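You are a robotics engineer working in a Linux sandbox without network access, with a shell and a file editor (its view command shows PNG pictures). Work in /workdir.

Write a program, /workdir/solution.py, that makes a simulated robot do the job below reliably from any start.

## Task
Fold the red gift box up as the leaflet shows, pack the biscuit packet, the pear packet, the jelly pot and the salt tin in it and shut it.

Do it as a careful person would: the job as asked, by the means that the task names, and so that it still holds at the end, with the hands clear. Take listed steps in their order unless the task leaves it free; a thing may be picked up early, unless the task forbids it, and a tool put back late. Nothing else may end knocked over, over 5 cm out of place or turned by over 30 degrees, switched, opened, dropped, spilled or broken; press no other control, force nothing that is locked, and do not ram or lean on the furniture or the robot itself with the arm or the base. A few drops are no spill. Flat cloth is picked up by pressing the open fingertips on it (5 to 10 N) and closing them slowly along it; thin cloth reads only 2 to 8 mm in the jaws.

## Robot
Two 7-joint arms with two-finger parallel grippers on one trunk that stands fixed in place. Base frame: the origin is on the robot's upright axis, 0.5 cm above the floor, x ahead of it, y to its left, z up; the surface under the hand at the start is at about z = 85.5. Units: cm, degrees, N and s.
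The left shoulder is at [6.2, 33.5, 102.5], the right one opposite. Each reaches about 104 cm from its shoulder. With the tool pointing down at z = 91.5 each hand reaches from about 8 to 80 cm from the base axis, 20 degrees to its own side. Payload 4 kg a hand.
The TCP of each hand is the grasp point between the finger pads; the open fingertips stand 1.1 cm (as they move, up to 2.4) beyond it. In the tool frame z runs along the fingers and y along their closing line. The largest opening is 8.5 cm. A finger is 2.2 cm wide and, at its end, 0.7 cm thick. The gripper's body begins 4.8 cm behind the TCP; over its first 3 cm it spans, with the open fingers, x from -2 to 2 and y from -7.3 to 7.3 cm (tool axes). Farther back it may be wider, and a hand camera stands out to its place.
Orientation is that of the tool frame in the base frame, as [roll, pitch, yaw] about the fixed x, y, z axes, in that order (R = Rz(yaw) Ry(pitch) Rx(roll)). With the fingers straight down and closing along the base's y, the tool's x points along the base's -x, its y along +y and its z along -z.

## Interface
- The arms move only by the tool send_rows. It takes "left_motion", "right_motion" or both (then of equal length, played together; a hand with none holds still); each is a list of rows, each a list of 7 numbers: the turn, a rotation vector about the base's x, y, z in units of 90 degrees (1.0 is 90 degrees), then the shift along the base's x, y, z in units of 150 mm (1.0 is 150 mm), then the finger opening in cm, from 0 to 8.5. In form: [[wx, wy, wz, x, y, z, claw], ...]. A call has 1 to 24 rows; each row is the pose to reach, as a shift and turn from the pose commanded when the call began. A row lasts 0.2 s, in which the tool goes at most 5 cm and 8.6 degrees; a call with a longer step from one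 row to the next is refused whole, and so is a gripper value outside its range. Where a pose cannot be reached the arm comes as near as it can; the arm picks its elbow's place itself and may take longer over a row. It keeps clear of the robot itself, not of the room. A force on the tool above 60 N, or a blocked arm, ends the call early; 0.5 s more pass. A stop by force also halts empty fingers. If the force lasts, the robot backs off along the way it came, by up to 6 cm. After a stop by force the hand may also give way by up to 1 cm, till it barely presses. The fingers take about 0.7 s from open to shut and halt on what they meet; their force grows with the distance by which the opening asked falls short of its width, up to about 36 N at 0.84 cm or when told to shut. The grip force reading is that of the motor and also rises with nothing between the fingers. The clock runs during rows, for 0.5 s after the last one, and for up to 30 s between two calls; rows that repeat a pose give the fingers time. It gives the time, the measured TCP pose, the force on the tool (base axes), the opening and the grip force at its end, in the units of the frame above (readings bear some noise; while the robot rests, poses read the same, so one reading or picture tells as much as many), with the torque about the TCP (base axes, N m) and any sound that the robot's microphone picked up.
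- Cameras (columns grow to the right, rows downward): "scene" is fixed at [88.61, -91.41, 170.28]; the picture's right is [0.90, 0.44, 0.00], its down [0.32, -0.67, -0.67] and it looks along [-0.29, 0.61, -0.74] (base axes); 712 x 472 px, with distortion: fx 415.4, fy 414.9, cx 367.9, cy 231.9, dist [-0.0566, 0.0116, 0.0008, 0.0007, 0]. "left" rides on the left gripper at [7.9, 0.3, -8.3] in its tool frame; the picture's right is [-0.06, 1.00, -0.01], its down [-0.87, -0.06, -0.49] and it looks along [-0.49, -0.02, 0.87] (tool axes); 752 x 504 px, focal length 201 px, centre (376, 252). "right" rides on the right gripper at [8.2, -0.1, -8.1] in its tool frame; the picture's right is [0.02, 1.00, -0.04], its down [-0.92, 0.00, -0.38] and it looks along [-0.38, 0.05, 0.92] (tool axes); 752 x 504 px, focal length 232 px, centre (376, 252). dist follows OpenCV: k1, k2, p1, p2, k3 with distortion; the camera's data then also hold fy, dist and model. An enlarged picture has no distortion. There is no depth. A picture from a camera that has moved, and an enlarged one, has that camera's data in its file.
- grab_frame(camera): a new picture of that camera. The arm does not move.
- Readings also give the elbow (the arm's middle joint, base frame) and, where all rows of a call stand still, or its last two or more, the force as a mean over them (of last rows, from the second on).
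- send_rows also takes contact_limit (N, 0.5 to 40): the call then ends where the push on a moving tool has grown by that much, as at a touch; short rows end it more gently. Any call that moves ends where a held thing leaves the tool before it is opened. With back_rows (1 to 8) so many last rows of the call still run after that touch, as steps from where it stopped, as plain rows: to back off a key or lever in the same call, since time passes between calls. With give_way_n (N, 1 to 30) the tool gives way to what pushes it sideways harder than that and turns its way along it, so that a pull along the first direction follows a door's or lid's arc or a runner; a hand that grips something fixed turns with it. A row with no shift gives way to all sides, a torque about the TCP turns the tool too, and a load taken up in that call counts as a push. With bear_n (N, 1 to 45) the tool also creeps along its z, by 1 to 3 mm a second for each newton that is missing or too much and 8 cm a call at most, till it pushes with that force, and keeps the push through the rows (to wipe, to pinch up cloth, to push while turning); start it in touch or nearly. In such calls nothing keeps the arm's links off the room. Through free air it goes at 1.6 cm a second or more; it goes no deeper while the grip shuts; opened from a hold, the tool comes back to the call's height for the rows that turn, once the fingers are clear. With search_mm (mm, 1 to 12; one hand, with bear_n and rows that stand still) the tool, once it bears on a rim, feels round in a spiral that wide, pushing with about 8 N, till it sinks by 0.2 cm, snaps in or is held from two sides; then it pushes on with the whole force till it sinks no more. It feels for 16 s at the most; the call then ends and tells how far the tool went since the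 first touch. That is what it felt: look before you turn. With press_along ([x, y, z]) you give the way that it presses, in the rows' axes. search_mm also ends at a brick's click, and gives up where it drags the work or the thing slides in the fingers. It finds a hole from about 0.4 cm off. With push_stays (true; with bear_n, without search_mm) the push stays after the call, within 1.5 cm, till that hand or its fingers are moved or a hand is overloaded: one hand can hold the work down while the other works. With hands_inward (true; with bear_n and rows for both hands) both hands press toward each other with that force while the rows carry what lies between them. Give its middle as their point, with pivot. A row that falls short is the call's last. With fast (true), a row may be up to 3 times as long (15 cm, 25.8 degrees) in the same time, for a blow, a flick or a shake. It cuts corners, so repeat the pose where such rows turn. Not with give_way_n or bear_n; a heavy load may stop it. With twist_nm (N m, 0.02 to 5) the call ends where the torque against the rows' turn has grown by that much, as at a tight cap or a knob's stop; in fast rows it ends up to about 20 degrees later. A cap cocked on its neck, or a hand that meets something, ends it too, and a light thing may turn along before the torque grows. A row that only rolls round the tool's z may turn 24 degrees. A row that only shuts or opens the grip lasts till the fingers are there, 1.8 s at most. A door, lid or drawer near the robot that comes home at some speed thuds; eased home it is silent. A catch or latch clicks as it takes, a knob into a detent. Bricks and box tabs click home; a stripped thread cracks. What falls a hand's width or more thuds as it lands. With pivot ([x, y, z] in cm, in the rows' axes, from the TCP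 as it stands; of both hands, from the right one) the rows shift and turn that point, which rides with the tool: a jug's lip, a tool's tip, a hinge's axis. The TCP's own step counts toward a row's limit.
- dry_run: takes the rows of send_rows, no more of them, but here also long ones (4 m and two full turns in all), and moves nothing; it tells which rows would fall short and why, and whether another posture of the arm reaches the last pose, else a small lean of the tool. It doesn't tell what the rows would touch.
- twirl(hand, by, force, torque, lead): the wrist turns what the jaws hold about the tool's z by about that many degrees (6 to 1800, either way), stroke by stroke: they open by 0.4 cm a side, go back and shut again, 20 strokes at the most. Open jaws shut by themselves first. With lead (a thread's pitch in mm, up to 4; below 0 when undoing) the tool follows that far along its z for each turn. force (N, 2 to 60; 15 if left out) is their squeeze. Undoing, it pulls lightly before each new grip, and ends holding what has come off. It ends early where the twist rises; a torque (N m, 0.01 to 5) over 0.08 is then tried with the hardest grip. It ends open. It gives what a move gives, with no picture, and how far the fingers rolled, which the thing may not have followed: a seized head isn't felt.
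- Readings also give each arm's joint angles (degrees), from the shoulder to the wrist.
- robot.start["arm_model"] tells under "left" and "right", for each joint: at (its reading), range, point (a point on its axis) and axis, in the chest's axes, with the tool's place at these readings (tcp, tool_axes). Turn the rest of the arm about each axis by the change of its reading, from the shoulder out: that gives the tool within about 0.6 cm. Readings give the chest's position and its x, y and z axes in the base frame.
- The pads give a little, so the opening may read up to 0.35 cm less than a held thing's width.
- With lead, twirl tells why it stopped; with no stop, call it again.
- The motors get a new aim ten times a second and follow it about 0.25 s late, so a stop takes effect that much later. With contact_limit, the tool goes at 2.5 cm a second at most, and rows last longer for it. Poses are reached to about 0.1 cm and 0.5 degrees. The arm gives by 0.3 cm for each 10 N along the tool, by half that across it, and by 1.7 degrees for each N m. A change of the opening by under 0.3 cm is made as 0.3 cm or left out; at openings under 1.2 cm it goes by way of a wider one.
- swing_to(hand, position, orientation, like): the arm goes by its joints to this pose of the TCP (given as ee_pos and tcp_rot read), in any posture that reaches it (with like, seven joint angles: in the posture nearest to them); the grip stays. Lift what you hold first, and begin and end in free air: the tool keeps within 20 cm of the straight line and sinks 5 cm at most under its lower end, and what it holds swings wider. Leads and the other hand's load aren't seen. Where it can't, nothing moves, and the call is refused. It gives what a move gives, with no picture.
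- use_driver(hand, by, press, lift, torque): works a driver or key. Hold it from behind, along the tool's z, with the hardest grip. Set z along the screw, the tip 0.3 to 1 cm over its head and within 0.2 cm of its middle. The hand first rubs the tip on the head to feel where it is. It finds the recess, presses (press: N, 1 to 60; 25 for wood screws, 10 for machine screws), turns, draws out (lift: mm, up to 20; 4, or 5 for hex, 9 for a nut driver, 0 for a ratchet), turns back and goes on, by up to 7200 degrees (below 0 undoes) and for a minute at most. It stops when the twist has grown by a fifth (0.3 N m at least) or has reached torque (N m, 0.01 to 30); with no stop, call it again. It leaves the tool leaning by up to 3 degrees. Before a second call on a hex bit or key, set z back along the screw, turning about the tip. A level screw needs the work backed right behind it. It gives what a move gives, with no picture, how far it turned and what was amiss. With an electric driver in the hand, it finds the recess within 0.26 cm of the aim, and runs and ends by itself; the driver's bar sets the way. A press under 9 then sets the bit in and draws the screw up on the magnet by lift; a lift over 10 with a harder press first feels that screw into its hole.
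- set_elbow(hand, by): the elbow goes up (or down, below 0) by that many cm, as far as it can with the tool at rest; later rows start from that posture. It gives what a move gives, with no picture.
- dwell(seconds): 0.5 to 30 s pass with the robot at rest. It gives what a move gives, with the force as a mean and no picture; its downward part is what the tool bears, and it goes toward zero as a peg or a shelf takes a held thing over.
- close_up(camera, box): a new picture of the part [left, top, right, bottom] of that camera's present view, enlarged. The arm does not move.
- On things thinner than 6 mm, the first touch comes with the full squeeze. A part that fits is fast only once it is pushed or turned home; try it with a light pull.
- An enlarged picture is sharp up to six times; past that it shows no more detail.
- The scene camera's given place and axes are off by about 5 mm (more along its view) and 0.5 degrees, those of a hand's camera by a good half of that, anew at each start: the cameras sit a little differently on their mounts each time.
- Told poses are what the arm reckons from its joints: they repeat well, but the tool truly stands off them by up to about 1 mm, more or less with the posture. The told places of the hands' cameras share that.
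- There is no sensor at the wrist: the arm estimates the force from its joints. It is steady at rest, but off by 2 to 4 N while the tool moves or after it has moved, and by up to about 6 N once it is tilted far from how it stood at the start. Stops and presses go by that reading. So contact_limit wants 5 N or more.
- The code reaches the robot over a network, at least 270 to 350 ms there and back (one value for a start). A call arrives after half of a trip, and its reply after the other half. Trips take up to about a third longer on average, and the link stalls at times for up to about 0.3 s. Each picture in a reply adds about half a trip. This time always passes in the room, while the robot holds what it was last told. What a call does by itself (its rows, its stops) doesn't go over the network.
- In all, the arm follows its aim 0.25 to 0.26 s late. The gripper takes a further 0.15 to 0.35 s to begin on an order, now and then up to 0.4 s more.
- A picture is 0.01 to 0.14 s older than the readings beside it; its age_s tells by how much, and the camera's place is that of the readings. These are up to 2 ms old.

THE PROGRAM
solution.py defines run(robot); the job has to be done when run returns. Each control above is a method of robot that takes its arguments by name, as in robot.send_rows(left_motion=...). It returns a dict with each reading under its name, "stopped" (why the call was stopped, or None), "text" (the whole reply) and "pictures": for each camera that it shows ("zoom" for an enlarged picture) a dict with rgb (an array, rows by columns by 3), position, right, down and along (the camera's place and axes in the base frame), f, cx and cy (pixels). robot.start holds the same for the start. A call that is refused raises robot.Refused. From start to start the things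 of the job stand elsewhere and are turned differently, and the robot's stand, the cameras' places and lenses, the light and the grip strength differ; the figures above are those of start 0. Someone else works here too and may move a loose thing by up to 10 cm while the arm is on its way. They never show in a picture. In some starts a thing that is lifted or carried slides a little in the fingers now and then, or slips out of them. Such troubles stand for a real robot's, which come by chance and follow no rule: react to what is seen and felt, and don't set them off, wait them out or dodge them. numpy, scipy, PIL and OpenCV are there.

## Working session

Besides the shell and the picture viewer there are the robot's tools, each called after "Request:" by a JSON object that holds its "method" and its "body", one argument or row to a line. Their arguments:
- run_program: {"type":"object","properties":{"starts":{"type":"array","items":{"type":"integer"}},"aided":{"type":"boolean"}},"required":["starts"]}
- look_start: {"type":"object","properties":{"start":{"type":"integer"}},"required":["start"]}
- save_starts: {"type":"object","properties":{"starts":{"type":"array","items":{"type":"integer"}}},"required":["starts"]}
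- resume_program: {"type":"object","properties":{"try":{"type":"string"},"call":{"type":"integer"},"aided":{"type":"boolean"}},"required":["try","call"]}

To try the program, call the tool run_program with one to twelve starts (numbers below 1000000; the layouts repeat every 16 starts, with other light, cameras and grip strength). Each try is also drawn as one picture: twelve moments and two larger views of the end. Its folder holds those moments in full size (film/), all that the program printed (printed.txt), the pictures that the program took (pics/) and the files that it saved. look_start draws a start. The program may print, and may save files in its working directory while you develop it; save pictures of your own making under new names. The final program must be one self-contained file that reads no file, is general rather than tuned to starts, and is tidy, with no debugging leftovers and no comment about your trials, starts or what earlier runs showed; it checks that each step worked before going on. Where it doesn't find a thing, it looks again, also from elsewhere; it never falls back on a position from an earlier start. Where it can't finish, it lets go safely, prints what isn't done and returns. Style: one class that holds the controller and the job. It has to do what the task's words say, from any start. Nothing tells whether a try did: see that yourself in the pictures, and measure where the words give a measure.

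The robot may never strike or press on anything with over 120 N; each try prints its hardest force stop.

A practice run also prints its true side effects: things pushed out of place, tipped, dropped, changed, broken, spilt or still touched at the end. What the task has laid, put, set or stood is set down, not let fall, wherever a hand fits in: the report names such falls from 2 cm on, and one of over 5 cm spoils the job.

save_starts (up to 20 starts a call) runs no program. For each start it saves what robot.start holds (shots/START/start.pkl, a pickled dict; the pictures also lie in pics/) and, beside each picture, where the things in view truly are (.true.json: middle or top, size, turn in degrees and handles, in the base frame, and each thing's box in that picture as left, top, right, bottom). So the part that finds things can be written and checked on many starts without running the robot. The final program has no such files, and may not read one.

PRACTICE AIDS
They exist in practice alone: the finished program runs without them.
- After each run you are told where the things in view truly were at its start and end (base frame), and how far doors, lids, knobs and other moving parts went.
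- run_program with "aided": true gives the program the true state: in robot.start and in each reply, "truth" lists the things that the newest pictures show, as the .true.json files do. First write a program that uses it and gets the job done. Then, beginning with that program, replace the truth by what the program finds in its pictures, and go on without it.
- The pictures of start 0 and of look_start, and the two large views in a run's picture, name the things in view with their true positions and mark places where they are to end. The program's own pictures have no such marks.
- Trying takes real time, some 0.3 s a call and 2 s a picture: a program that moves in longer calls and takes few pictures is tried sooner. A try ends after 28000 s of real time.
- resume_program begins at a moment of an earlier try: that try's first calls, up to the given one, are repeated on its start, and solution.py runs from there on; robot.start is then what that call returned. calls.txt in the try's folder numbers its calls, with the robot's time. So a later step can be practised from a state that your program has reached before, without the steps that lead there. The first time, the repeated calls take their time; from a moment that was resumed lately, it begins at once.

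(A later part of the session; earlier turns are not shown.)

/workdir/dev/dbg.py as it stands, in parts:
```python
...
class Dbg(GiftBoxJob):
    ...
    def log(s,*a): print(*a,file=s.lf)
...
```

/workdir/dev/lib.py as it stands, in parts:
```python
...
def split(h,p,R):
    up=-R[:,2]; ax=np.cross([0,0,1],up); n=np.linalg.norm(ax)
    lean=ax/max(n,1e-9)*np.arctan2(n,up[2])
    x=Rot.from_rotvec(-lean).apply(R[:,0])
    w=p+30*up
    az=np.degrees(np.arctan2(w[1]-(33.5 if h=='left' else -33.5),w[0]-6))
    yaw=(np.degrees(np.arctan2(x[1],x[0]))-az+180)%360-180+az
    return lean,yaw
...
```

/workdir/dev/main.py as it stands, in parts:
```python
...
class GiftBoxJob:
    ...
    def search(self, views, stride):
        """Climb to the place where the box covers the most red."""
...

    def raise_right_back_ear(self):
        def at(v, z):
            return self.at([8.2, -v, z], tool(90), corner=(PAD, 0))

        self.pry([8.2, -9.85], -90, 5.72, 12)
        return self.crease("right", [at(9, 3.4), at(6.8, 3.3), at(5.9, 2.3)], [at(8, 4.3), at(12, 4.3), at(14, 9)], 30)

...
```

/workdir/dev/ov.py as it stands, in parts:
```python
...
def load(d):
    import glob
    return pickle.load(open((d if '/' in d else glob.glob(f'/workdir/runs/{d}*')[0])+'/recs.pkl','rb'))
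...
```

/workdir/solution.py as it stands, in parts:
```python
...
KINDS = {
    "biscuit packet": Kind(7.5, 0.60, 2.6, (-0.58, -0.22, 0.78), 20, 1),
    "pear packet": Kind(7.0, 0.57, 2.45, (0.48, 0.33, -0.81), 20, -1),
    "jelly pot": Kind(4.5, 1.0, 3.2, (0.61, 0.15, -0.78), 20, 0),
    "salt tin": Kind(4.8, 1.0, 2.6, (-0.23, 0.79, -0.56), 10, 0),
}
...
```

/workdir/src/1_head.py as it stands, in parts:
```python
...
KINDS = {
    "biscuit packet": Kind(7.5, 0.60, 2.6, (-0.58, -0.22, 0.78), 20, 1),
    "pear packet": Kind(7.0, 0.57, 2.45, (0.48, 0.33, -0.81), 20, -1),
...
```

```bash
cd /workdir; W=160 ./lg 063_start97 17 62 | sed 's/ D[0-9]*//; s/ g0.0//' | head -60; echo; W=140 ./lg 063_start109 17 60 | sed 's/ D[0-9]*//; s/ g0.0//' | head -50
```

```text
18 measure_blank/travel l[3.0,8.0,12.1] F[0,-1,1] box[0.5,-0.1,0.5]t0
FIT [189, 159, 165, 245, 199, 184]
SURVEY [ 44.7 -17.8 -25.3] [0.06, 0.05, 0.28] dz -0.02 {'left': [0.14, -0.04, 0.04, -0.1, -0.19, -0.13, -0.27], 'right': [-0.08, 0.14, -0.11, 0.42, 0.05, 0.03, 
20 pin/travel l[5.1,7.5,8.1] F[-2,-1,0]
21 pin l[5.1,7.5,1.1] F[-1,1,1]
LOOK [0.13, 0.04, 0.26] moved [-0.1, 0.0, 0.0] []
25 pin/press l[5.0,7.6,0.6] F[1,-1,16]
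26 pry/travel r[-13.7,5.5,8.0] F[0,-1,-1]
27 raise_front/pry r[-13.5,5.5,0.0] F[0,-3,12]
28 raise_front/pry r[-12.9,5.5,0.0] F[-13,0,7]
29 raise_front/pry r[-12.8,5.5,0.0] F[-18,1,6]
30 raise_front/pry r[-11.4,5.4,3.8] F[-9,-5,6] FW=41 box[0.3,-0.0,1.3]t0
31 raise_front r[-9.7,5.5,4.9] F[0,-1,0] FW=59 box[0.7,0.1,1.3]t0 !STOP stopped in row 5 (right hand): the force on the tool passed its limit  !stops s
32 raise_front r[-12.6,-1.8,2.2] F[2,0,-1] FW=33 box[1.2,-0.3,4.3]t0 !stops so far: 1,the hardest at 60 N
33 raise_front/crease r[-3.1,-1.8,2.2] F[0,-1,0] box[1.5,-0.3,5.3]t0 !stops so far: 1,the hardest at 60 N
34 crease/wait box[1.4,-0.3,5.3]t0 !stops so far: 1,the hardest at 60 N
35 raise_front/crease r[-11.1,-1.8,9.1] F[1,1,0] box[1.4,-0.3,5.3]t0 !stops so far: 1,the hardest at 60 N
LOOK [0.1, 0.04, -0.0] moved [1.0, -0.9, 5.3] [('FW', 35, 32.6)]
38 pry/travel r[-13.7,5.4,8.1] F[0,1,1] !stops so far: 1,the hardest at 60 N
39 raise_front/pry r[-13.6,5.4,0.0] F[0,-2,10] !stops so far: 1,the hardest at 60 N
40 raise_front/pry r[-12.4,5.5,0.0] F[-3,0,6] !stops so far: 1,the hardest at 60 N
41 raise_front/pry r[-11.4,5.5,0.0] F[-6,-1,7] FW=40 box[0.4,0.0,-0.0]t0 !stops so far: 1,the hardest at 60 N
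42 raise_front/pry r[-10.4,5.5,0.0] F[-4,-1,6] box[1.4,0.1,-0.0]t0 !stops so far: 1,the hardest at 60 N
43 raise_front/pry r[-8.9,5.5,3.8] F[1,0,-1] FW=59 box[1.4,-0.0,1.0]t0 !stops so far: 1,the hardest at 60 N
44 raise_front r[-12.6,5.4,3.4] F[0,1,-1] FW=33 box[1.4,-0.0,1.0]t0 !stops so far: 1,the hardest at 60 N
45 raise_front r[-12.7,-1.8,2.2] F[1,0,-1] box[1.4,-0.0,1.0]t0 !stops so far: 1,the hardest at 60 N
46 raise_front/crease r[-3.0,-1.8,2.2] F[0,0,-1] box[2.7,-0.3,7.0]t0 !stops so far: 1,the hardest at 60 N
47 crease/wait box[2.7,-0.3,7.0]t0 !stops so far: 1,the hardest at 60 N
48 raise_front/crease r[-11.1,-1.8,9.1] F[1,-1,-1] box[2.7,-0.3,7.0]t0 !stops so far: 1,the hardest at 60 N
LOOK [0.89, 0.38, 1.97] moved [1.4, -1.3, 5.0] [('FW', 51, 32.6)]
51 pry/travel r[-13.7,5.5,8.0] F[1,-1,1] box[0.9,0.4,2.0]t0 !stops so far: 1,the hardest at 60 N
52 raise_front/pry r[-13.6,5.5,0.0] F[-2,-4,14] box[0.9,0.4,2.0]t0 !stops so far: 1,the hardest at 60 N
53 raise_front/pry r[-12.4,5.5,0.0] F[-4,-1,6] box[0.9,0.4,2.0]t0 !stops so far: 1,the hardest at 60 N
54 raise_front/pry r[-11.4,5.5,0.0] F[-5,0,7] box[0.9,0.4,2.0]t0 !stops so far: 1,the hardest at 60 N
55 raise_front/pry r[-10.4,5.5,0.0] F[-7,1,8] FW=40 box[1.6,0.5,3.0]t0 !stops so far: 1,the hardest at 60 N
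56 raise_front/pry r[-8.9,5.5,3.7] F[0,-1,-1] FW=59 box[1.7,0.4,3.0]t0 !stops so far: 1,the hardest at 60 N
57 raise_front r[-12.6,5.5,3.4] F[1,-1,1] FW=33 box[1.7,0.4,3.0]t0 !stops so far: 1,the hardest at 60 N
58 raise_front r[-12.7,-1.9,2.2] F[1,1,1] box[1.7,0.4,3.0]t0 !stops so far: 1,the hardest at 60 N
59 raise_front/crease r[-3.0,-1.8,2.2] F[1,0,0] box[3.0,0.2,10.0]t0 !stops so far: 1,the hardest at 60 N
60 crease/wait box[3.0,0.2,10.0]t0 !stops so far: 1,the hardest at 60 N
61 raise_front/crease r[-11.1,-1.7,9.0] F[2,0,0] box[3.0,0.2,10.0]t0 !stops so far: 1,the hardest at 60 N

18 measure_blank/travel l[2.9,8.0,12.0] F[1,-2,1] box[0.2,-0.3,-0.3]t0
FIT [170, 159, 160, 261, 165, 184]
SURVEY [ 52.7 -26.4  -8.9] [0.02, -0.02, -0.13] dz -0.0 {'left': [0.04, 0.21, 0.12, 0.11, 0.02, 0.56, -0.24], 'right': [0.01, 0.07, -0.03, 0
20 pin/travel l[5.0,7.5,8.1] F[1,0,1]
21 pin l[5.0,7.5,1.2] F[-1,1,0]
LOOK [0.03, -0.05, -0.09] moved [-0.0, 0.0, -0.0] []
25 pin/press l[4.8,7.6,0.7] F[1,-2,13]
26 pry/travel r[-13.7,5.4,8.1] F[-1,-1,0]
27 raise_front/pry r[-13.6,5.4,-0.5] F[0,0,1]
28 raise_front/pry r[-15.0,5.5,8.0] F[-1,-1,-1]
29 draw_blank/press l[4.8,7.6,0.7] F[3,-4,21]
30 pry/draw_blank l[3.7,7.9,0.7] F[7,-1,12] box[-1.0,0.2,0.9]t0
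31 draw_blank/press l[3.8,8.0,0.8] F[7,-1,28] box[-0.9,0.2,0.9]t0 !STOP stopped in row 5 (left hand): the arm was blocked (hand on 
LOOK [-0.02, -0.09, 0.45] moved [0.1, 0.3, 0.5] []
35 raise_front/pry r[-13.8,5.5,1.9] F[0,0,0] !stops so far: 1
36 raise_front/pry r[-12.5,5.5,-0.3] F[-6,0,0] box[0.5,-0.1,0.4]t0 !stops so far: 1
37 raise_front/pry r[-12.5,5.5,-0.3] F[-21,-1,7] box[0.5,-0.1,0.4]t0 !stops so far: 1
38 raise_front/pry r[-10.3,5.5,3.6] F[-1,-1,-2] box[1.5,-0.1,-0.6]t0 !stops so far: 1
39 raise_front r[-12.5,5.5,3.3] F[0,0,-1] box[1.5,-0.1,-0.6]t0 !stops so far: 1
40 raise_front r[-12.6,-1.8,2.1] F[0,0,-1] box[1.5,-0.1,-0.6]t0 !stops so far: 1
41 raise_front/crease r[-3.1,-1.8,2.2] F[0,0,0] box[1.5,-0.1,-0.6]t0 !stops so far: 1
42 crease/wait box[1.5,-0.1,-0.6]t0 !stops so far: 1
43 raise_front/crease r[-11.1,-1.8,9.0] F[1,-2,-1] box[1.5,-0.1,-0.6]t0 !stops so far: 1
LOOK [-0.03, -0.03, -0.18] moved [1.5, -0.3, -0.4] [('FW', 0, 1.3)]
46 pry/travel r[-13.7,5.5,8.0] F[0,-2,0] !stops so far: 1
47 raise_front/pry r[-13.5,5.5,0.0] F[-1,0,12] !stops so far: 1
48 raise_front/pry r[-12.5,5.5,0.0] F[-7,1,9] box[0.5,-0.1,-0.2]t0 !stops so far: 1
49 raise_front/pry r[-11.6,5.5,0.0] F[-7,-1,11] box[1.4,-0.0,-0.2]t0 !stops so far: 1
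50 raise_front/pry r[-10.7,5.5,0.0] F[-7,-1,9] box[2.3,-0.1,0.8]t0 !stops so far: 1
51 raise_front/pry r[-9.2,5.5,3.6] F[0,-1,-1] box[2.4,-0.1,0.8]t0 !stops so far: 1
52 raise_front r[-12.6,5.5,3.3] F[-1,0,-1] box[2.4,-0.1,0.8]t0 !stops so far: 1
53 raise_front r[-12.7,-1.8,2.1] F[0,0,-1] box[2.4,-0.1,0.8]t0 !stops so far: 1
54 raise_front/crease r[-3.1,-1.8,2.1] F[-2,-1,1] box[2.4,-0.1,0.8]t0 !stops so far: 1
55 crease/wait box[2.4,-0.1,0.8]t0 !stops so far: 1
56 raise_front/crease r[-11.1,-1.8,8.9] F[1,-1,0] box[2.4,-0.1,0.8]t0 !stops so far: 1
LOOK [3.0, -0.04, -0.27] moved [-0.6, 0.0, 1.1] [('FW', 79, 1.1)]
59 sweep_ear/travel r[-10.6,-11.0,10.3] F[0,0,0] box[3.0,-0.0,-0.3]t0 !stops so far: 1
60 sweep_ear r[-10.6,-10.9,1.7] F[1,-1,0] box[3.0,-0.0,-0.3]t0 !stops so far: 1
```

```bash
cd /workdir; grep -h "^31 " runs/063_start109/log.txt | cut -c1-330; sed -n 30,33p runs/063_start109/calls.txt | cut -c1-260; for s in 96 105 111; do echo $s; grep -h "pry\|raise_front\|draw_blank\|raise_right_back" runs/063_start$s/log.txt | sed 's/ D[0-9]* J\[[^]]*\]//; s/ g0.0//; s/raise_front/rf/; s/raise_right_back_ear/rb/' | cut -c1-100; done
```

```text
31 draw_blank/press l[3.8,8.0,0.8] F[7,-1,28] g0.0 D63 J[17,59,-32,62,-8,47,22] box[-0.9,0.2,0.9]t0 !STOP stopped in row 5 (left hand): the arm was blocked (hand on something o !stops so far: 1
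30 68.8 s send_rows
31 71.1 s send_rows
32 71.4 s grab_frame
33 71.9 s grab_frame
96
27 pry/travel r[-13.6,5.5,8.0] F[1,1,-1]
28 rf/pry r[-13.5,5.5,0.0] F[0,-1,10]
29 rf/pry r[-13.0,5.5,0.0] F[-14,-1,8]
30 rf/pry r[-13.0,5.5,0.0] F[-20,-2,10]
31 rf/pry r[-10.9,5.5,3.7] F[0,1,-2] FW=7
32 rf r[-12.6,5.5,3.4] F[2,1,0]
33 rf r[-12.6,-1.8,2.2] F[2,1,0]
34 rf/crease r[-3.0,-1.8,2.3] F[0,0,-1]
36 rf/crease r[-11.1,-1.8,9.0] F[1,0,-1] box[0.2,-0.1,1.3]t0
39 pry/travel r[-13.6,5.5,8.0] F[3,0,-1]
40 rf/pry r[-13.5,5.5,0.0] F[-2,-1,12]
41 rf/pry r[-13.0,5.6,0.0] F[-13,-1,10]
42 rf/pry r[-13.0,5.6,0.0] F[-19,-1,12]
43 rf/pry r[-11.0,5.5,3.6] F[-1,2,0] FW=50
44 rf r[-12.6,5.5,3.4] F[2,0,-2] FW=36
45 rf r[-12.6,-1.8,2.2] F[1,1,0]
46 rf/crease r[-3.2,-1.8,2.6] F[-7,0,9] FW=148 RFE=-18 LFE=-18
48 rf/crease r[-11.1,-1.8,9.0] F[1,1,-2] FW=89 RFE=-14 LFE=-14
62 pry/travel r[8.3,-17.4,8.0] F[1,0,2]
63 rb/pry r[8.2,-17.3,0.0] F[-2,-1,8]
64 rb/pry r[8.3,-16.6,0.0] F[0,-8,5]
65 rb/pry r[8.3,-16.6,0.1] F[1,-10,5]
66 rb/pry r[8.3,-16.6,0.1] F[0,-12,5]
67 rb/pry r[8.4,-15.1,3.9] F[1,-6,5] RBE=43
68 rb/crease r[8.2,-7.0,2.3] F[1,1,1] RBE=152
70 rb/crease r[8.2,-15.1,9.0] F[1,1,-1] RBE=90
105
26 pry/travel r[-13.7,5.5,8.0] F[-1,-1,0]
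27 rf/pry r[-13.6,5.5,-0.4] F[-1,0,1]
28 rf/pry r[-15.0,5.6,7.9] F[0,0,-1]
29 draw_blank/press l[4.9,7.5,0.7] F[2,-3,20]
30 pry/draw_blank l[3.7,7.8,0.7] F[6,0,10] box[-1.1,0.1,0.6]t0
31 draw_blank/press l[3.7,7.8,0.7] F[6,0,29] box[-1.2,0.1,0.6]t0
32 draw_blank/look
33 draw_blank/look
35 rf/pry r[-13.7,5.5,1.9] F[0,1,0]
36 rf/pry r[-13.1,5.6,-0.4] F[-17,2,3] FW=-2
37 rf/pry r[-13.1,5.6,-0.4] F[-18,1,3]
38 rf/pry r[-11.2,5.6,3.6] F[-4,0,-1] FW=48
39 rf r[-12.5,5.6,3.3] F[0,0,0] FW=37
40 rf r[-12.6,-1.8,2.1] F[0,1,-1]
41 rf/crease r[-3.3,-1.8,2.5] F[-11,-2,9] FW=149 LFE=-21 RFE=-21
43 rf/crease r[-11.1,-1.7,8.9] F[-1,-1,-1] FW=91 LFE=-21 RFE=-21
57 pry/travel r[8.3,-17.3,7.9] F[-1,1,1]
58 rb/pry r[8.4,-17.2,0.0] F[-3,1,11]
59 rb/pry r[8.3,-16.7,0.0] F[-1,-10,5]
60 rb/pry r[8.4,-15.3,3.8] F[0,-6,4] RBE=41
61 rb/crease r[8.3,-6.9,2.2] F[0,0,1] RBE=154
63 rb/crease r[8.3,-15.1,9.0] F[-1,1,-1] RBE=92
111
26 pry/travel r[-13.8,5.5,8.0] F[1,-1,-1]
27 rf/pry r[-13.7,5.6,-0.5] F[2,-2,0]
28 rf/pry r[-15.0,5.6,8.0] F[1,-1,-2]
29 draw_blank/press l[4.9,7.6,0.7] F[3,0,20]
30 pry/draw_blank l[3.7,7.7,0.7] F[6,2,12] box[-1.0,0.1,0.4]t0
31 draw_blank/press l[3.7,7.7,0.7] F[8,0,30] box[-1.1,0.1,0.4]t0
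32 draw_blank/look
33 draw_blank/look
35 rf/pry r[-13.7,5.5,2.1] F[0,-1,-1]
36 rf/pry r[-13.0,5.5,-0.2] F[-12,-1,2]
37 rf/pry r[-13.0,5.5,-0.2] F[-21,-2,6]
38 rf/pry r[-10.9,5.6,3.7] F[-1,-1,-1] FW=51
39 rf r[-12.6,5.6,3.5] F[0,0,-1] FW=36
40 rf r[-12.6,-1.8,2.2] F[1,-1,-2]
41 rf/crease r[-3.2,-1.7,2.7] F[-7,-2,6] FW=148 LFE=-18 RFE=-18
43 rf/crease r[-11.1,-1.8,8.9] F[0,-1,-2] FW=89 LFE=-13 RFE=-13
57 pry/travel r[8.3,-17.4,8.1] F[2,-1,1]
58 rb/pry r[8.3,-17.2,0.0] F[-2,1,6]
59 rb/pry r[8.3,-16.6,0.0] F[1,-8,3]
60 rb/pry r[8.3,-16.5,0.0] F[0,-11,3]
61 rb/pry r[8.3,-15.0,3.9] F[1,-5,2] RBE=43
62 rb/crease r[8.2,-6.9,2.3] F[2,-1,-1] RBE=152
64 rb/crease r[8.2,-15.1,9.1] F[0,0,-2] RBE=90
```

```bash
cd /workdir; n=$(grep -n "squeeze" runs/063_start105/log.txt | head -1 | cut -d: -f1); sed -n "$((n-7)),$((n+28))p" runs/063_start105/log.txt | sed 's/ D[0-9]* J\[[^]]*\]//' | cut -c1-170; grep "spread_p" runs/063_start105/log.txt | sed 's/ D[0-9]* J\[[^]]*\]//' | cut -c1-170
```

```text
GLANCE 0.1 bisc[0.09, 0.03, -0.19]L0.02y-0
282 pick/travel l[-1.1,25.0,6.1] F[-2,-1,1] g6.33
283 glance/glance
GLANCE 0.0 bisc[0.09, 0.03, -0.19]L0.02y0
284 pick l[-1.0,25.0,2.6] F[-1,-1,2] g6.33
285 glance/glance
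GLANCE 0.0 bisc[0.07, 0.02, -0.19]L0.02y-0
286 squeeze/grip l[-0.9,24.9,2.3] F[-1,-1,2] g4.4
287 squeeze/grip l[-0.9,24.9,2.3] F[-2,-1,3] g5.07 !heard: crack
288 squeeze/grip l[-0.9,24.9,2.1] F[-1,-1,2] g3.89/1.8
289 squeeze/grip l[-0.9,24.9,2.1] F[-1,-1,2] g3.75/12.0
290 put/carry l[-0.9,25.0,9.3] F[-1,1,-2] g3.75/12.4 bisc[-1.1,25.1,9.6]y-34t0
291 put/carry l[-2.7,19.0,9.2] F[1,-1,0] g3.75/11.9 bisc[-3.0,19.1,9.6]y-0t0
292 put/carry l[-2.2,4.0,9.2] F[-1,1,-1] g3.75/12.3 bisc[-2.5,4.1,9.6]y-0t0
293 put/look
294 look/locate
LOOK [-0.07, -0.08, -0.2] moved [-0.0, -0.1, 0.1] []
295 put/carry l[0.7,4.1,8.6] F[-1,0,0] g3.75/11.9 bisc[0.4,4.2,9.0]y-0t0
296 put/carry l[0.7,4.1,4.2] F[0,-1,1] g3.75/12.1 bisc[0.4,4.2,4.6]y-0t0
297 put/set_down l[0.6,4.0,1.2] F[-1,0,0] g3.75/12.3 bisc[0.4,4.1,1.6]y-0t0
298 set_down/grip l[0.6,4.1,1.3] F[-1,0,1] g4.4 bisc[0.3,4.3,1.5]y-0t0
299 put l[0.7,4.1,9.3] F[-1,-1,0] g4.4
300 glance/glance
GLANCE 0.2 bisc[0.05, -0.02, -0.02]L0.02y0
301 travel l[-3.0,19.0,10.0] F[0,0,-1] g3.0
302 hop/travel l[-0.3,25.0,16.6] F[-1,-2,1] g0.0
303 sight_things/sight_things
304 hop/travel l[2.2,34.6,16.6] F[1,-1,1] g0.0
305 sight_things/sight_things
SIGHT pear[0.04, 0.08, -0.07]L-0.05y1 jell[0.13, 0.09, 0.02]L0.00
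306 hop/travel l[7.5,28.1,9.5] F[0,0,1] g5.85
307 hop/travel l[7.4,28.1,9.5] F[0,0,0] g5.85
308 glance/glance
GLANCE 0.1 pear[0.01, -0.01, -0.07]L-0.05y0
309 pick/travel l[7.4,28.0,6.0] F[1,-1,0] g5.85
310 glance/glance
326 spread_packets/travel l[0.6,-0.2,9.0] F[-1,-1,1] g0.0
327 spread_packets/look
329 spread_packets l[0.6,-0.2,4.0] F[0,0,0] g0.0
330 spread_packets l[0.6,-0.2,1.1] F[-1,-2,2] g0.0
331 spread_packets l[0.6,-0.2,1.1] F[0,-1,2] g5.68 bisc[0.4,6.0,1.5]y-1t0 pear[0.3,-6.3,1.4]y2t0
332 spread_packets/grip l[0.7,-0.2,0.7] F[0,0,2] g3.0
333 spread_packets l[0.6,-0.2,9.1] F[2,-1,0] g3.0
```

```bash
cd /workdir; cat > dev/g11.py <<'E'
from ov import *
import glob,re
for d in sorted(glob.glob('/workdir/runs/0[56][0-9]_*')):
    try: L=open(d+'/log.txt').read().split('\n'); rs=load(d)
    except Exception: continue
    seq=[];cur=None
    for l in L:
        m=re.match(r'GLANCE \S+ (\w{4})',l)
        if m: cur=m[1]
        if 'squeeze/grip' in l and cur=='bisc': seq.append(re.search(r' g(\S+)',l)[1]+('!' if 'crack' in l else ''))
    if seq: print(d[-12:].replace('start',''),rs[-1]['ti']['biscuit packet']['size'][:2],*seq[:6])
E
cd dev; python3 g11.py | tail -48; grep -l crack ../runs/0*/log.txt
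```

```text
/058_64 [7.9, 4.8] 4.87 4.73/2.3 4.63/7.8
/058_66 [7.6, 4.6] 4.67 4.53/2.6
/058_67 [7.6, 4.6] 4.68 4.48/4.2
/058_68 [7.4, 4.4] 4.61 4.39/2.3 4.32/10.9
/058_77 [8.1, 4.9] 4.97 4.81/2.6
/058_79 [7.2, 4.3] 4.4 4.25/3.9
/060_74 [7.3, 4.4] 4.53 4.35/2.6
/060_78 [7.5, 4.5] 4.56 4.39/5.7
/060_79 [7.2, 4.3] 4.45 4.28/3.9
/060_81 [7.4, 4.4] 4.64 4.03/20.6 4.12/5.4 3.6 3.31 3.04
/060_85 [7.4, 4.4] 4.56 4.4/2.5 4.32/10.5
/060_86 [7.8, 4.7] 4.84 4.63/1.6 4.56/8.2
/060_87 [8.0, 4.8] 4.97 4.76/2.7
/060_88 [7.0, 4.2] 4.41 4.15/3.9
/060_89 [7.1, 4.2] 4.37 4.2/4.2
/060_91 [7.3, 4.4] 4.52 4.29/2.2 4.03/6.8
063_100 [7.4, 4.4] 4.6 4.39/5.5
063_105 [7.1, 4.2] 4.4 5.07! 3.89/1.8 3.75/12.0
063_110 [7.5, 4.5] 4.63 4.2/28.1 4.04/1.6 3.55 3.24 2.95
063_111 [7.2, 4.3] 4.43 4.29/3.4
/063_74 [7.3, 4.4] 4.53 4.35/4.3
/063_83 [7.6, 4.6] 4.68 4.48/3.5
/063_91 [7.3, 4.4] 4.44 4.32/3.4
/063_92 [7.0, 4.2] 4.41 4.12/8.7
/063_96 [7.9, 4.8] 4.87 4.72/3.5
/063_98 [7.6, 4.6] 4.64 4.48/3.4
../runs/063_start105/log.txt
```

```bash
cd /workdir; for r in 063_start110 060_start81; do n=$(grep -n "squeeze" runs/$r/log.txt | head -1 | cut -d: -f1); sed -n "$((n-3)),$((n+9))p" runs/$r/log.txt | sed 's/ D[0-9]* J\[[^]]*\]//' | cut -c1-150; done; sed -n 284,290p runs/063_start105/calls.txt; ls runs/063_start105; cat > dev/g12.py <<'E'
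import glob,re,collections
for d in sorted(glob.glob('/workdir/runs/0[456][0-9]_*')):
    try: L=open(d+'/log.txt').read().split('\n')
    except Exception: continue
    last=None;cur=None
    for l in L:
        m=re.match(r'GLANCE \S+ (\w{4})',l)
        if m: cur=m[1]
        if 'squeeze/grip' in l:
            g=re.search(r' g([\d.]+)/?([\d.]*)',l); gap=float(g[1]); f=float(g[2] or 0)
            if last and (gap>last+0.03 or gap<last-0.4 or (f>14 and cur in('bisc','pear'))): print(d[-12:],l[:4],cur,last,gap,f)
            last=gap
        else: last=None
E
python3 dev/g12.py
```

```text
277 pick l[-27.6,20.7,2.2] F[-2,1,2] g5.71
278 glance/glance
GLANCE 0.0 bisc[0.02, 0.11, 0.05]L-0.00y0
279 squeeze/grip l[-27.6,20.8,2.1] F[-2,1,2] g4.63
280 squeeze/grip l[-27.6,20.9,2.0] F[-1,1,2] g4.2/28.1
281 put/carry l[-27.5,20.9,3.9] F[-1,0,0] g4.28 !STOP stopped in row 2 (left hand): the held thing left the tool; the comman
282 squeeze/grip l[-27.5,20.9,3.9] F[-1,0,0] g4.04/1.6
283 squeeze/grip l[-27.5,20.9,3.9] F[-1,-1,2] g3.55 !STOP stopped in row 2 (left hand): the held thing left the tool; the comman
284 squeeze/grip l[-27.5,20.9,4.0] F[-1,-1,0] g3.24
285 squeeze/grip l[-27.5,20.9,3.9] F[-1,-1,2] g2.95
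286 squeeze/grip l[-27.5,20.9,3.9] F[-1,-1,3] g2.68
287  l[-27.5,20.9,9.9] F[-3,0,-2] g2.64
288 hop/travel l[-32.4,14.4,16.6] F[0,0,1] g0.0
291 pick l[-3.0,26.0,2.9] F[0,2,2] g6.52
292 glance/glance
GLANCE 0.0 bisc[-0.04, -0.08, 0.01]L0.09y0
293 squeeze/grip l[-2.9,26.1,2.5] F[0,2,2] g4.64
294 squeeze/grip l[-2.8,26.1,2.5] F[0,2,3] g4.03/20.6
295 put/carry l[-2.9,26.0,3.8] F[-1,1,1] g4.25 !STOP stopped in row 1 (left hand): the held thing left the tool; the comman
296 squeeze/grip l[-2.9,26.0,3.8] F[-1,1,1] g4.12/5.4
297 put/carry l[-2.8,26.2,9.3] F[-1,1,0] g3.92 bisc[-3.3,25.8,2.6]y58t0 !STOP stopped in row 4 (left hand): the held thing left the tool; the comman
298 squeeze/grip l[-2.8,26.2,9.3] F[-2,1,1] g3.6
299 squeeze/grip l[-2.8,26.2,9.2] F[-2,1,1] g3.31
300 squeeze/grip l[-2.8,26.2,9.2] F[-2,0,1] g3.04
301 squeeze/grip l[-2.8,26.2,9.2] F[-2,0,1] g2.72
302 squeeze/grip l[-2.8,26.2,9.2] F[-2,0,1] g2.45
284 686.2 s send_rows
285 686.6 s grab_frame
286 689.0 s send_rows
287 690.9 s send_rows
288 692.1 s send_rows
289 693.8 s send_rows
290 695.5 s send_rows
calls.txt
film
film.png
log.txt
pics
printed.txt
recs.pkl
solution.py
/060_start81 294  bisc 4.64 4.03 20.6
063_start105 287  bisc 4.4 5.07 0.0
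063_start105 288  bisc 5.07 3.89 1.8
063_start110 280  bisc 4.63 4.2 28.1
063_start110 283  bisc 4.04 3.55 0.0
```

```bash
cd /workdir; for r in 063_start110 060_start81; do grep "squeeze" runs/$r/log.txt | sed -n 7,16p | sed 's/ l\[[^]]*\]//; s/ D[0-9]* J\[[^]]*\]//; s/squeeze.grip//' | cut -c1-40 | tr '\n' ';'; echo; done; grep -B2 -H "carry.*left the tool" runs/0[56]*/log.txt | sed 's/ D[0-9]* J\[[^]]*\]//; s/runs.//; s/.log.txt//; s/stopped in//; s/(left hand).*//' | grep -v "^--" | cut -c1-150; sed -n 278,283p runs/063_start110/calls.txt
```

```text
286  F[-1,-1,3] g2.68;298  F[-2,-1,2] g4.56;299  F[-2,-1,2] g4.28;300  F[-2,-1,2] g4.15/8.3;323  F[0,1,3] g4.39;324  F[0,0,3] g4.28/5.6;355  F[-1,0,2] g4.96;356  F[-1,0,2] g4.75/2.2;357  F[0,0,2] g4.75/18.1;380  F[0,-1,2] g5.4;
301  F[-2,0,1] g2.72;302  F[-2,0,1] g2.45;314  F[1,1,-1] g4.61;315  F[1,1,-1] g4.28;316  F[1,1,0] g4.16/3.9;339  F[-1,2,0] g4.16;340  F[-1,2,0] g4.03/3.9;371  F[2,2,0] g4.81;372  F[2,2,0] g4.52;373  F[2,2,0] g4.25/3.3;
055_start50-373 in_hand/in_hand
055_start50-INHAND [ 0.28 -0.01  0.32]
055_start50:374 put/carry l[-23.5,31.8,3.5] F[-1,-1,0] g4.92/3.3 salt[-23.6,31.8,3.9]y50t0 !STOP  row 1 
055_start55-363 in_hand/in_hand
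055_start55-INHAND [0.31 0.04 0.33]
055_start55:364 put/carry l[-3.1,22.2,9.0] F[2,0,1] g4.99 salt[-3.0,23.2,3.4]y57t23 !STOP  row 7 
055_start56-315 in_hand/in_hand
055_start56-INHAND [ 0.27 -0.02  0.73]
055_start56:316 put/carry l[7.8,31.2,9.2] F[0,-1,0] g4.0 bisc[8.3,31.3,2.7]y87t0 !STOP  row 5 
060_start74-306 put/carry l[-0.8,26.4,9.2] F[1,1,1] g3.69/4.0 box[-0.0,0.2,0.1]t0 pear[-1.1,26.6,9.4]y-34t0
060_start74-307 put/carry l[-2.7,19.0,9.2] F[0,1,0] g3.69/4.3 box[-0.0,0.2,0.1]t0 pear[-3.1,19.0,9.4]y0t0
060_start74:308 put/carry l[-2.4,6.0,9.2] F[0,0,1] g3.51 box[-0.0,0.2,0.1]t0 pear[-2.3,15.3,1.2]y0t180 !STOP  row 8 
060_start81-293 squeeze/grip l[-2.9,26.1,2.5] F[0,2,2] g4.64
060_start81-294 squeeze/grip l[-2.8,26.1,2.5] F[0,2,3] g4.03/20.6
060_start81:295 put/carry l[-2.9,26.0,3.8] F[-1,1,1] g4.25 !STOP  row 1 
060_start81-296 squeeze/grip l[-2.9,26.0,3.8] F[-1,1,1] g4.12/5.4
060_start81:297 put/carry l[-2.8,26.2,9.3] F[-1,1,0] g3.92 bisc[-3.3,25.8,2.6]y58t0 !STOP  row 4 
060_start87-364 squeeze/grip l[-3.1,26.2,2.0] F[0,-1,1] g5.4
060_start87-365 squeeze/grip l[-3.1,26.2,2.0] F[0,-1,2] g5.2/26.9
060_start87:366 put/carry l[-3.3,26.2,5.6] F[0,0,2] g5.04 !STOP  row 3 
060_start89-362 squeeze/grip l[-4.7,37.6,2.0] F[0,-1,2] g4.96
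060_start89-363 squeeze/grip l[-4.7,37.6,2.0] F[0,-1,2] g4.81/34.4
060_start89:364 put/carry l[-4.8,37.6,3.4] F[1,-1,0] g4.81/6.0 salt[-5.0,37.6,2.9]y-22t0 !STOP  row 1 
062_start74-407 squeeze/grip l[1.7,20.1,1.6] F[-1,3,7] g4.47/2.1
062_start74-408 squeeze/grip l[1.7,20.0,1.6] F[0,2,7] g4.35/17.4
062_start74:409 put/carry l[1.6,19.9,9.2] F[0,0,1] g3.99 jell[0.2,19.2,1.7]y-18t0 !STOP  row 5 
063_start100-368 squeeze/grip l[-10.9,23.8,2.0] F[-1,1,1] g4.76
063_start100-369 squeeze/grip l[-10.9,23.8,2.0] F[-1,1,1] g4.63/25.4
063_start100:370 put/carry l[-10.9,23.8,4.3] F[-3,0,-1] g4.45 !STOP  row 2 
063_start105-346 squeeze/grip l[4.7,35.4,2.4] F[0,-2,2] g4.45/17.0
063_start105-347 put/carry l[4.6,35.5,9.3] F[0,-1,-1] g4.45/16.5 jell[4.2,35.5,9.8]y5t0
063_start105:348 put/carry l[-0.4,24.2,9.2] F[0,1,1] g4.31 jell[1.5,27.6,2.9]y6t0 !STOP  row 7 
063_start105-393 squeeze/grip l[-4.7,37.5,2.0] F[0,0,3] g5.01
063_start105-394 squeeze/grip l[-4.7,37.5,1.9] F[0,-1,3] g4.79/34.0
063_start105:395 put/carry l[-4.7,37.4,4.6] F[0,1,0] g4.59 !STOP  row 2 
063_start110-279 squeeze/grip l[-27.6,20.8,2.1] F[-2,1,2] g4.63
063_start110-280 squeeze/grip l[-27.6,20.9,2.0] F[-1,1,2] g4.2/28.1
063_start110:281 put/carry l[-27.5,20.9,3.9] F[-1,0,0] g4.28 !STOP  row 2 
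063_start110-380 squeeze/grip l[-24.3,9.7,2.1] F[0,-1,2] g5.4
063_start110-381 squeeze/grip l[-24.3,9.7,2.1] F[-1,-1,2] g5.16/32.7
063_start110:382 put/carry l[-24.3,9.7,4.9] F[-1,-1,1] g5.04 !STOP  row 2 
063_start74-362 squeeze/grip l[-8.5,29.0,2.3] F[1,-1,2] g4.83
063_start74-363 squeeze/grip l[-8.5,29.0,2.2] F[1,-1,2] g4.59/35.6
063_start74:364 put/carry l[-8.6,29.0,5.3] F[0,0,0] g4.95/1.5 !STOP  row 2 
063_start74-381 squeeze/grip l[-8.5,28.9,2.2] F[0,0,1] g4.77
063_start74-382 squeeze/grip l[-8.5,28.9,2.2] F[0,0,1] g4.59/34.9
063_start74:383 put/carry l[-8.6,29.0,3.5] F[1,-1,0] g4.65/3.2 salt[-8.7,29.0,3.7]y18t0 !STOP  row 1 
278 665.0 s grab_frame
279 667.0 s send_rows
280 668.8 s send_rows
281 669.7 s send_rows
282 671.4 s send_rows
283 673.5 s send_rows
```

```bash
cd /workdir; diff <(grep -A8 "def squeeze" runs/058_start64/solution.py) <(grep -A8 "def squeeze" runs/063_start74/solution.py); cat > dev/g13.py <<'E'
from ov import *
import glob,re
out=[]
for d in sorted(glob.glob('/workdir/runs/0'+sys.argv[1]+'_*')):
    try: L=open(d+'/log.txt').read().split('\n'); rs={r['n']:r for r in load(d)}
    except Exception: continue
    T={int(l.split()[0]):float(l.split()[1]) for l in open(d+'/calls.txt') if l[0].isdigit()}
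    seq=None
    for l in L:
        if 'squeeze/grip' in l:
            n=int(l.split()[0])
            if n-1 in rs and rs[n-1]['kind']=='unmoved':
                r=rs[n-1]; name=r['name']; w=r['state']['things'][name][2]*M.KINDS[name].slim; seq=[name[:4],d[-12:].replace('start','').strip('/'),f"ask{w+0.1:.2f}"]; out.append(seq)
            if seq: seq.append(re.search(r' g(\S+)',l)[1]+f"({T[n]-T[n-1]:.1f})")
        else: seq=None
for s in sorted(out):
    if s[0] in sys.argv[2:]: print(*s)
E
cd dev; python3 g13.py '[56][803]' salt
```

```text
salt 058_64 ask4.66 4.63(2.2) 4.49/2.7(1.8)
salt 058_66 ask5.15 5.15(2.1) 4.97/1.9(1.8) 4.97/16.0(1.4)
salt 058_67 ask4.90 4.92(2.0) 4.76/28.0(1.2)
salt 058_68 ask4.77 4.75(2.0) 4.61/2.6(1.8)
salt 058_77 ask5.02 5.04(2.4) 4.81(1.3) 4.81/16.7(1.5)
salt 058_79 ask4.91 4.95(2.0) 4.72/3.3(1.7)
salt 060_78 ask5.28 5.28(2.0) 5.16/17.2(1.3)
salt 060_79 ask4.90 4.88(2.3) 4.72/2.9(1.7)
salt 060_81 ask4.86 4.88(2.1) 4.61(1.8) 4.61/18.1(1.5)
salt 060_85 ask4.93 4.92(2.3) 4.76/2.1(1.2) 4.76/20.6(1.6)
salt 060_86 ask4.84 4.84(2.2) 4.68/2.5(1.7) 4.68/17.9(1.6)
salt 060_87 ask5.34 5.36(2.0) 5.2/17.9(1.2)
salt 060_87 ask5.34 5.4(2.0) 5.2/26.9(1.1)
salt 060_88 ask5.04 4.99(2.1) 4.84/3.1(1.8)
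salt 060_89 ask4.95 4.96(2.1) 4.81/34.4(1.3)
salt 060_91 ask5.00 4.99(2.1) 4.87/17.9(1.8)
salt 063_100 ask4.77 4.76(2.1) 4.63/25.4(1.3)
salt 063_100 ask4.79 4.84(2.2) 4.6/1.9(1.3) 4.6/17.6(1.6)
salt 063_105 ask4.96 5.01(2.2) 4.79/34.0(1.7)
salt 063_105 ask4.97 5.01(2.1) 4.79/12.2(2.3) 4.79/2.7(0.9) 4.79/2.9(1.1)
salt 063_110 ask5.32 5.35(2.2) 5.16/2.2(1.7) 5.16/18.3(1.7)
salt 063_110 ask5.33 5.4(2.0) 5.16/32.7(1.5)
salt 063_111 ask4.92 4.89(2.0) 4.67/1.7(1.3) 4.67/15.6(1.6)
salt 063_74 ask4.78 4.77(2.0) 4.59/34.9(1.7)
salt 063_74 ask4.79 4.83(2.2) 4.59/35.6(1.2)
salt 063_83 ask4.98 4.97(2.0) 4.81/3.4(1.2)
salt 063_91 ask5.01 4.99(2.2) 4.84/28.0(1.3)
salt 063_92 ask4.69 4.72(2.3) 4.47/1.4(1.7) 4.47/17.6(1.7)
salt 063_96 ask4.63 4.64(2.1) 4.43/3.0(1.8)
salt 063_98 ask5.13 5.18(1.9) 4.93/1.1(2.1) 4.93/17.6(1.7)
```

```bash
cd /workdir/dev; python3 g13.py '[56][5678013]' bisc pear | awk '{a=substr($3,4); o=substr($1,1,1) " " substr($2,2); for(i=5;i<=NF&&i<=6;i++){split($i,p,"[/(]"); o=o sprintf(" s%.2f/%s",p[1]-(a-0.31*(i-4)),(index($i,"/")?p[2]:0))} printf "%s; ", o}'; echo; python3 g13.py '[56][803]' jell | awk '{a=substr($3,4); o=substr($1,1,1) " " substr($2,2); for(i=5;i<=NF&&i<=6;i++){split($i,p,"[/(]"); o=o sprintf(" s%.2f/%s",p[1]-(a-0.31*(i-4)),(index($i,"/")?p[2]:0))} printf "%s; ", o}'
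```

```text
b 55_49 s0.21/4.4; b 55_50 s0.22/7.7; b 55_53 s0.13/4.5; b 55_54 s0.24/4.2; b 55_55 s0.21/4.2; b 55_56 s0.17/4.6; b 55_56 s0.16/4.0; b 55_57 s0.21/6.2; b 55_59 s0.19/7.7; b 55_60 s0.18/8.5; b 55_61 s0.17/4.0; b 58_64 s0.14/2.3 s0.35/7.8; b 58_66 s0.15/2.6; b 58_67 s0.14/4.2; b 58_68 s0.13/2.3 s0.37/10.9; b 58_77 s0.13/2.6; b 58_79 s0.15/3.9; b 60_74 s0.15/2.6; b 60_78 s0.14/5.7; b 60_79 s0.17/3.9; b 60_81 s0.01/0 s0.20/3.9; b 60_81 s-0.26/20.6; b 60_85 s0.19/2.5 s0.42/10.5; b 60_86 s0.15/1.6 s0.39/8.2; b 60_87 s0.13/2.7; b 60_88 s0.11/3.9; b 60_89 s0.15/4.2; b 60_91 s0.12/2.2 s0.17/6.8; b 63_100 s0.15/5.5; b 63_105 s1.01/0 s0.14/1.8; b 63_110 s0.01/0 s0.19/8.3; b 63_110 s-0.09/28.1; b 63_111 s0.14/3.4; b 63_74 s0.15/4.3; b 63_83 s0.10/3.5; b 63_91 s0.16/3.4; b 63_92 s0.09/8.7; b 63_96 s0.18/3.5; b 63_98 s0.11/3.4; p 55_49 s0.25/5.7; p 55_50 s0.23/10.9; p 55_53 s0.21/12.2; p 55_54 s0.30/6.2; p 55_55 s0.26/5.8; p 55_56 s0.29/8.8; p 55_57 s0.26/7.8; p 55_59 s0.25/9.1; p 55_60 s0.27/9.6; p 55_61 s0.25/9.3; p 58_64 s0.20/5.7; p 58_66 s0.21/5.7; p 58_67 s0.22/6.0; p 58_68 s0.23/6.2; p 58_77 s0.20/2.9; p 58_79 s0.21/4.2; p 60_74 s0.21/4.5; p 60_78 s0.21/6.8; p 60_79 s0.20/5.3; p 60_81 s0.18/3.9; p 60_85 s0.22/4.5; p 60_86 s0.23/4.0; p 60_87 s0.19/6.8; p 60_88 s0.24/6.5; p 60_89 s0.20/9.8; p 60_91 s0.26/6.9; p 63_100 s0.27/10.0; p 63_105 s0.20/5.2; p 63_110 s0.21/5.6; p 63_111 s0.21/6.2; p 63_74 s0.22/7.2; p 63_83 s0.19/4.8; p 63_91 s0.19/6.9; p 63_92 s0.23/7.0; p 63_96 s0.20/8.5; p 63_98 s0.19/4.2; 
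j 58_64 s0.08/0 s0.39/15.9; j 58_66 s0.07/1.7 s0.38/16.5; j 58_67 s0.20/20.5; j 58_68 s0.15/3.1; j 58_77 s0.12/2.2 s0.43/17.2; j 58_79 s0.15/17.8; j 60_78 s0.21/17.5; j 60_79 s0.18/18.0; j 60_81 s0.06/0 s0.10/3.3; j 60_85 s0.18/3.4; j 60_86 s0.15/2.0 s0.46/18.6; j 60_87 s0.11/2.9; j 60_88 s0.03/0 s0.34/17.9; j 60_89 s0.10/4.0; j 60_91 s0.15/28.0; j 63_100 s0.14/3.6; j 63_105 s0.19/17.3; j 63_105 s0.14/17.0; j 63_110 s0.10/2.2 s0.41/18.1; j 63_111 s0.06/1.1 s0.32/16.0; j 63_74 s0.09/0 s0.40/17.8; j 63_83 s0.07/1.9 s0.38/17.2; j 63_91 s0.11/1.7 s0.42/15.2; j 63_92 s0.06/0 s0.37/17.9; j 63_92 s0.04/0 s0.04/0; j 63_96 s0.16/2.5 s0.47/20.4; j 63_98 s0.16/18.2; 
```

```bash
cd /workdir; ./res 063_start74 361 '
R=j.robot.r; w=4.59
def g(gap,rows=2):
    r=R.send_rows(left_motion=[[0,0,0,0,0,0,gap]]*rows); return r
def rd(r): return "%.2f/%.0f"%(r["left_finger_gap"],r["left_gripper_force"])
for mode in ("step","direct"):
    for s in (0.08,0.1,0.12,0.13,0.14,0.15,0.16,0.18,0.2,0.23,0.27,0.32,0.4,0.5):
        g(w+1.0)
        if mode=="step": g(w+max(0.31-s,0.12))
        t=R.dwell(seconds=0.5)["clock"]
        r=g(w-s)
        print(mode,s,"%.1f"%(r["clock"]-t),rd(r),*[rd(R.dwell(seconds=0.5)) for _ in range(3)],"|",rd(g(w-s)),rd(R.dwell(seconds=0.5)))
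'
```

```text
(no output)
```

Request:
{"method": "resume_program", "body": {
  "try": "063_start74",
  "call": 361,
  "aided": true
}}

```text
start 74: the program ran to its end; ended at 1122 s after 238 calls; force stops 0; side effects: gb salt is still touched; picture: runs/064_start74/film.png
truly, at the start (base frame, cm): red gift box middle [49.6, -19.5, 86.0], turned -122.0 degrees; biscuit packet middle [55.8, 22.8, 88.3], turned -122.0 degrees; red gift box inside top [50.0, -19.7, 86.1], turned -122.0 degrees; pear packet middle [52.1, 14.1, 88.3], turned 145.0 degrees; jelly pot middle [46.6, 22.7, 88.7], turned 173.0 degrees; salt tin middle [44.6, 16.8, 88.4], turned 17.0 degrees; red gift box front wall middle [42.0, -14.8, 86.0], turned to 0.0 degrees (shut 90.0, open 0.0); red gift box right front ear middle [35.5, -25.5, 86.0], turned to -0.0 degrees (shut 90.0, open 0.0); red gift box left front ear middle [48.7, -4.2, 86.0], turned to -0.0 degrees (shut 90.0, open 0.0); serving board middle [49.5, 19.5, 86.5], turned -101.0 degrees; red gift box right outer wall middle [42.8, -30.5, 86.0], turned to 0.0 degrees (shut 90.0, open 0.0); red gift box left outer wall middle [56.5, -8.4, 86.0], turned to 0.0 degrees (shut 90.0, open 0.0); red gift box right wall top middle [41.2, -33.2, 86.0], turned to 0.0 degrees (shut 90.0, open 0.0); red gift box left wall top middle [58.1, -5.8, 86.0], turned to 0.0 degrees (shut 90.0, open 0.0); red gift box right inner wall middle [39.5, -35.8, 86.0], turned to 0.0 degrees (shut 90.0, open 0.0); red gift box back wall middle [57.3, -24.2, 86.0], turned to -0.0 degrees (shut 90.0, open 0.0)
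truly, at the end (base frame, cm): red gift box middle [52.7, -12.4, 86.0], turned -91.0 degrees; biscuit packet middle [53.3, -6.3, 87.3], turned 178.0 degrees; red gift box inside top [53.1, -12.4, 86.1], turned -91.0 degrees; pear packet middle [53.0, -18.8, 87.3], turned -179.0 degrees; jelly pot middle [55.5, -12.8, 87.8], turned 134.0 degrees; salt tin middle [44.8, 16.7, 88.4], turned 17.0 degrees; serving board middle [49.5, 19.4, 86.5], turned -101.0 degrees; red gift box right lid wing middle [59.4, -21.7, 98.4], turned to 92.5 degrees (shut 90.0, open 0.0); red gift box left outer wall middle [53.0, -2.3, 88.9], turned to 89.6 degrees (shut 90.0, open 0.0); red gift box left wall top middle [53.0, -2.5, 91.8], turned to 90.2 degrees (shut 90.0, open 0.0); red gift box left inner wall middle [52.9, -2.7, 89.0], turned to 89.9 degrees (shut 90.0, open 0.0); red gift box tuck flap middle [62.4, -12.6, 104.8], turned to 61.3 degrees (shut 90.0, open 0.0); red gift box right wall top middle [52.5, -22.2, 91.8], turned to 90.9 degrees (shut 90.0, open 0.0); red gift box left back ear middle [56.4, -2.6, 88.8], turned to 89.5 degrees (shut 90.0, open 0.0); red gift box right outer wall middle [52.5, -22.5, 88.9], turned to 89.6 degrees (shut 90.0, open 0.0); red gift box lid middle [61.4, -12.5, 97.3], turned to -23.8 degrees (shut 90.0, open 0.0)
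truly, parts that move: red gift box front wall turns from 90 (shut) to 0 (open) degrees: 0 at the start, 0 to 150.9 on the way, 89.5 at the end; red gift box right front ear turns from 90 (shut) to 0 (open) degrees: -0 at the start, -30.9 to 150.1 on the way, 89.5 at the end; red gift box left front ear turns from 90 (shut) to 0 (open) degrees: -0 at the start, -30.9 to 150.2 on the way, 89.5 at the end; red gift box right outer wall turns from 90 (shut) to 0 (open) degrees: 0 at the start, 0 to 90.4 on the way, 89.6 at the end; red gift box left outer wall turns from 90 (shut) to 0 (open) degrees: 0 at the start, -0.2 to 90.4 on the way, 89.6 at the end; red gift box right wall top turns from 90 (shut) to 0 (open) degrees: 0 at the start, 0 to 103.9 on the way, 90.9 at the end; red gift box left wall top turns from 90 (shut) to 0 (open) degrees: 0 at the start, 0 to 103.6 on the way, 90.2 at the end; red gift box right inner wall turns from 90 (shut) to 0 (open) degrees: 0 at the start, 0 to 94.9 on the way, 89.5 at the end
step 0.08 1.7 4.65/2 4.65/2 4.65/2 4.65/2 | 4.65/2 4.65/2
step 0.1 1.7 4.65/3 4.65/3 4.65/3 4.65/3 | 4.65/3 4.65/3
step 0.12 1.2 4.59/28 4.65/16 4.65/3 4.59/2 | 4.59/5 5.49/0
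step 0.13 1.2 4.59/24 4.65/4 5.49/0 4.59/35 | 5.49/0 5.49/0
step 0.14 1.7 4.59/35 4.59/35 4.59/36 4.59/36 | 4.59/35 4.59/36
step 0.15 1.7 4.65/18 4.65/17 4.65/18 4.65/17 | 4.65/17 4.65/17
step 0.16 1.2 4.65/17 4.59/17 4.59/18 4.59/18 | 4.59/17 4.59/18
step 0.18 1.7 4.65/17 4.65/17 4.65/18 4.65/18 | 4.65/17 4.65/17
step 0.2 1.2 4.65/18 4.65/17 4.65/18 4.65/17 | 4.65/18 4.65/18
step 0.23 1.7 4.65/18 4.65/17 4.65/18 4.65/17 | 4.65/17 4.65/18
step 0.27 1.2 4.65/18 4.65/18 4.65/18 4.65/18 | 4.65/18 4.65/18
step 0.32 1.4 4.65/18 4.65/18 4.65/18 4.65/18 | 4.65/17 4.65/18
step 0.4 1.5 4.59/18 4.59/17 4.59/17 4.59/17 | 4.59/18 4.59/17
step 0.5 1.6 4.59/18 4.59/18 4.59/18 4.59/18 | 4.59/18 4.59/18
direct 0.08 1.6 4.65/3 4.65/3 4.65/3 4.65/3 | 4.65/3 4.65/3
direct 0.1 1.6 4.65/3 4.65/3 4.65/3 4.65/3 | 4.65/4 4.65/4
direct 0.12 1.6 4.65/4 4.65/3 4.65/3 4.65/4 | 4.65/4 4.65/3
direct 0.13 1.4 4.65/36 4.65/5 4.65/9 4.59/36 | 5.49/0 5.49/0
direct 0.14 1.8 4.65/35 4.65/35 4.65/35 4.65/35 | 4.65/35 4.65/36
direct 0.15 1.6 4.65/18 4.65/18 4.65/18 4.65/17 | 4.65/17 4.65/18
direct 0.16 1.6 4.65/17 4.65/17 4.65/18 4.59/35 | 4.59/35 4.59/36
direct 0.18 1.8 4.65/17 4.65/17 4.65/18 4.65/17 | 4.65/18 4.65/17
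direct 0.2 1.6 4.65/17 4.65/18 4.65/18 4.65/18 | 4.65/18 4.65/17
direct 0.23 1.8 4.59/17 4.59/17 4.59/18 4.59/18 | 4.59/17 4.59/17
direct 0.27 1.8 4.59/18 4.59/18 4.59/18 4.59/18 | 4.59/18 4.59/18
direct 0.32 1.8 4.65/18 4.65/18 4.65/18 4.65/18 | 4.65/18 4.65/17
direct 0.4 1.6 4.65/18 4.65/17 4.65/17 4.65/17 | 4.65/18 4.65/17
direct 0.5 2.1 4.59/18 4.59/18 4.59/18 4.59/18 | 4.59/18 4.59/18
```

```bash
cd /workdir; ./res 063_start105 285 '
R=j.robot.r
def g(gap,rows=2):
    r=R.send_rows(left_motion=[[0,0,0,0,0,0,gap]]*rows); return r
def rd(r): return "%.2f/%.0f"%(r["left_finger_gap"],r["left_gripper_force"])+str(r.get("heard") or "")
def series(w,ss):
    for s in ss:
        g(w+2.0); r=g(w-s)
        print("%.2f"%w,s,rd(r),*[rd(R.dwell(seconds=t)) for t in (0.5,3)],"|",rd(g(w-s,10)))
    g(w+2.0)
w=j.things["biscuit packet"].length*0.6
series(w,(0.35,0.35,0.4,0.4,0.45,0.45,0.45,0.5,0.5,0.55,0.6,0.7,0.8,0.9,1.0,0.45))
j.move("left",shifted(j.aim["left"],8*UP))
j.find_thing("pear packet")
j.squeeze=lambda w: series(w,(0.35,0.4,0.45,0.45,0.5,0.6,0.7,0.9,0.45)) or True
j.pick("pear packet")
'
```

```text
(no output)
```

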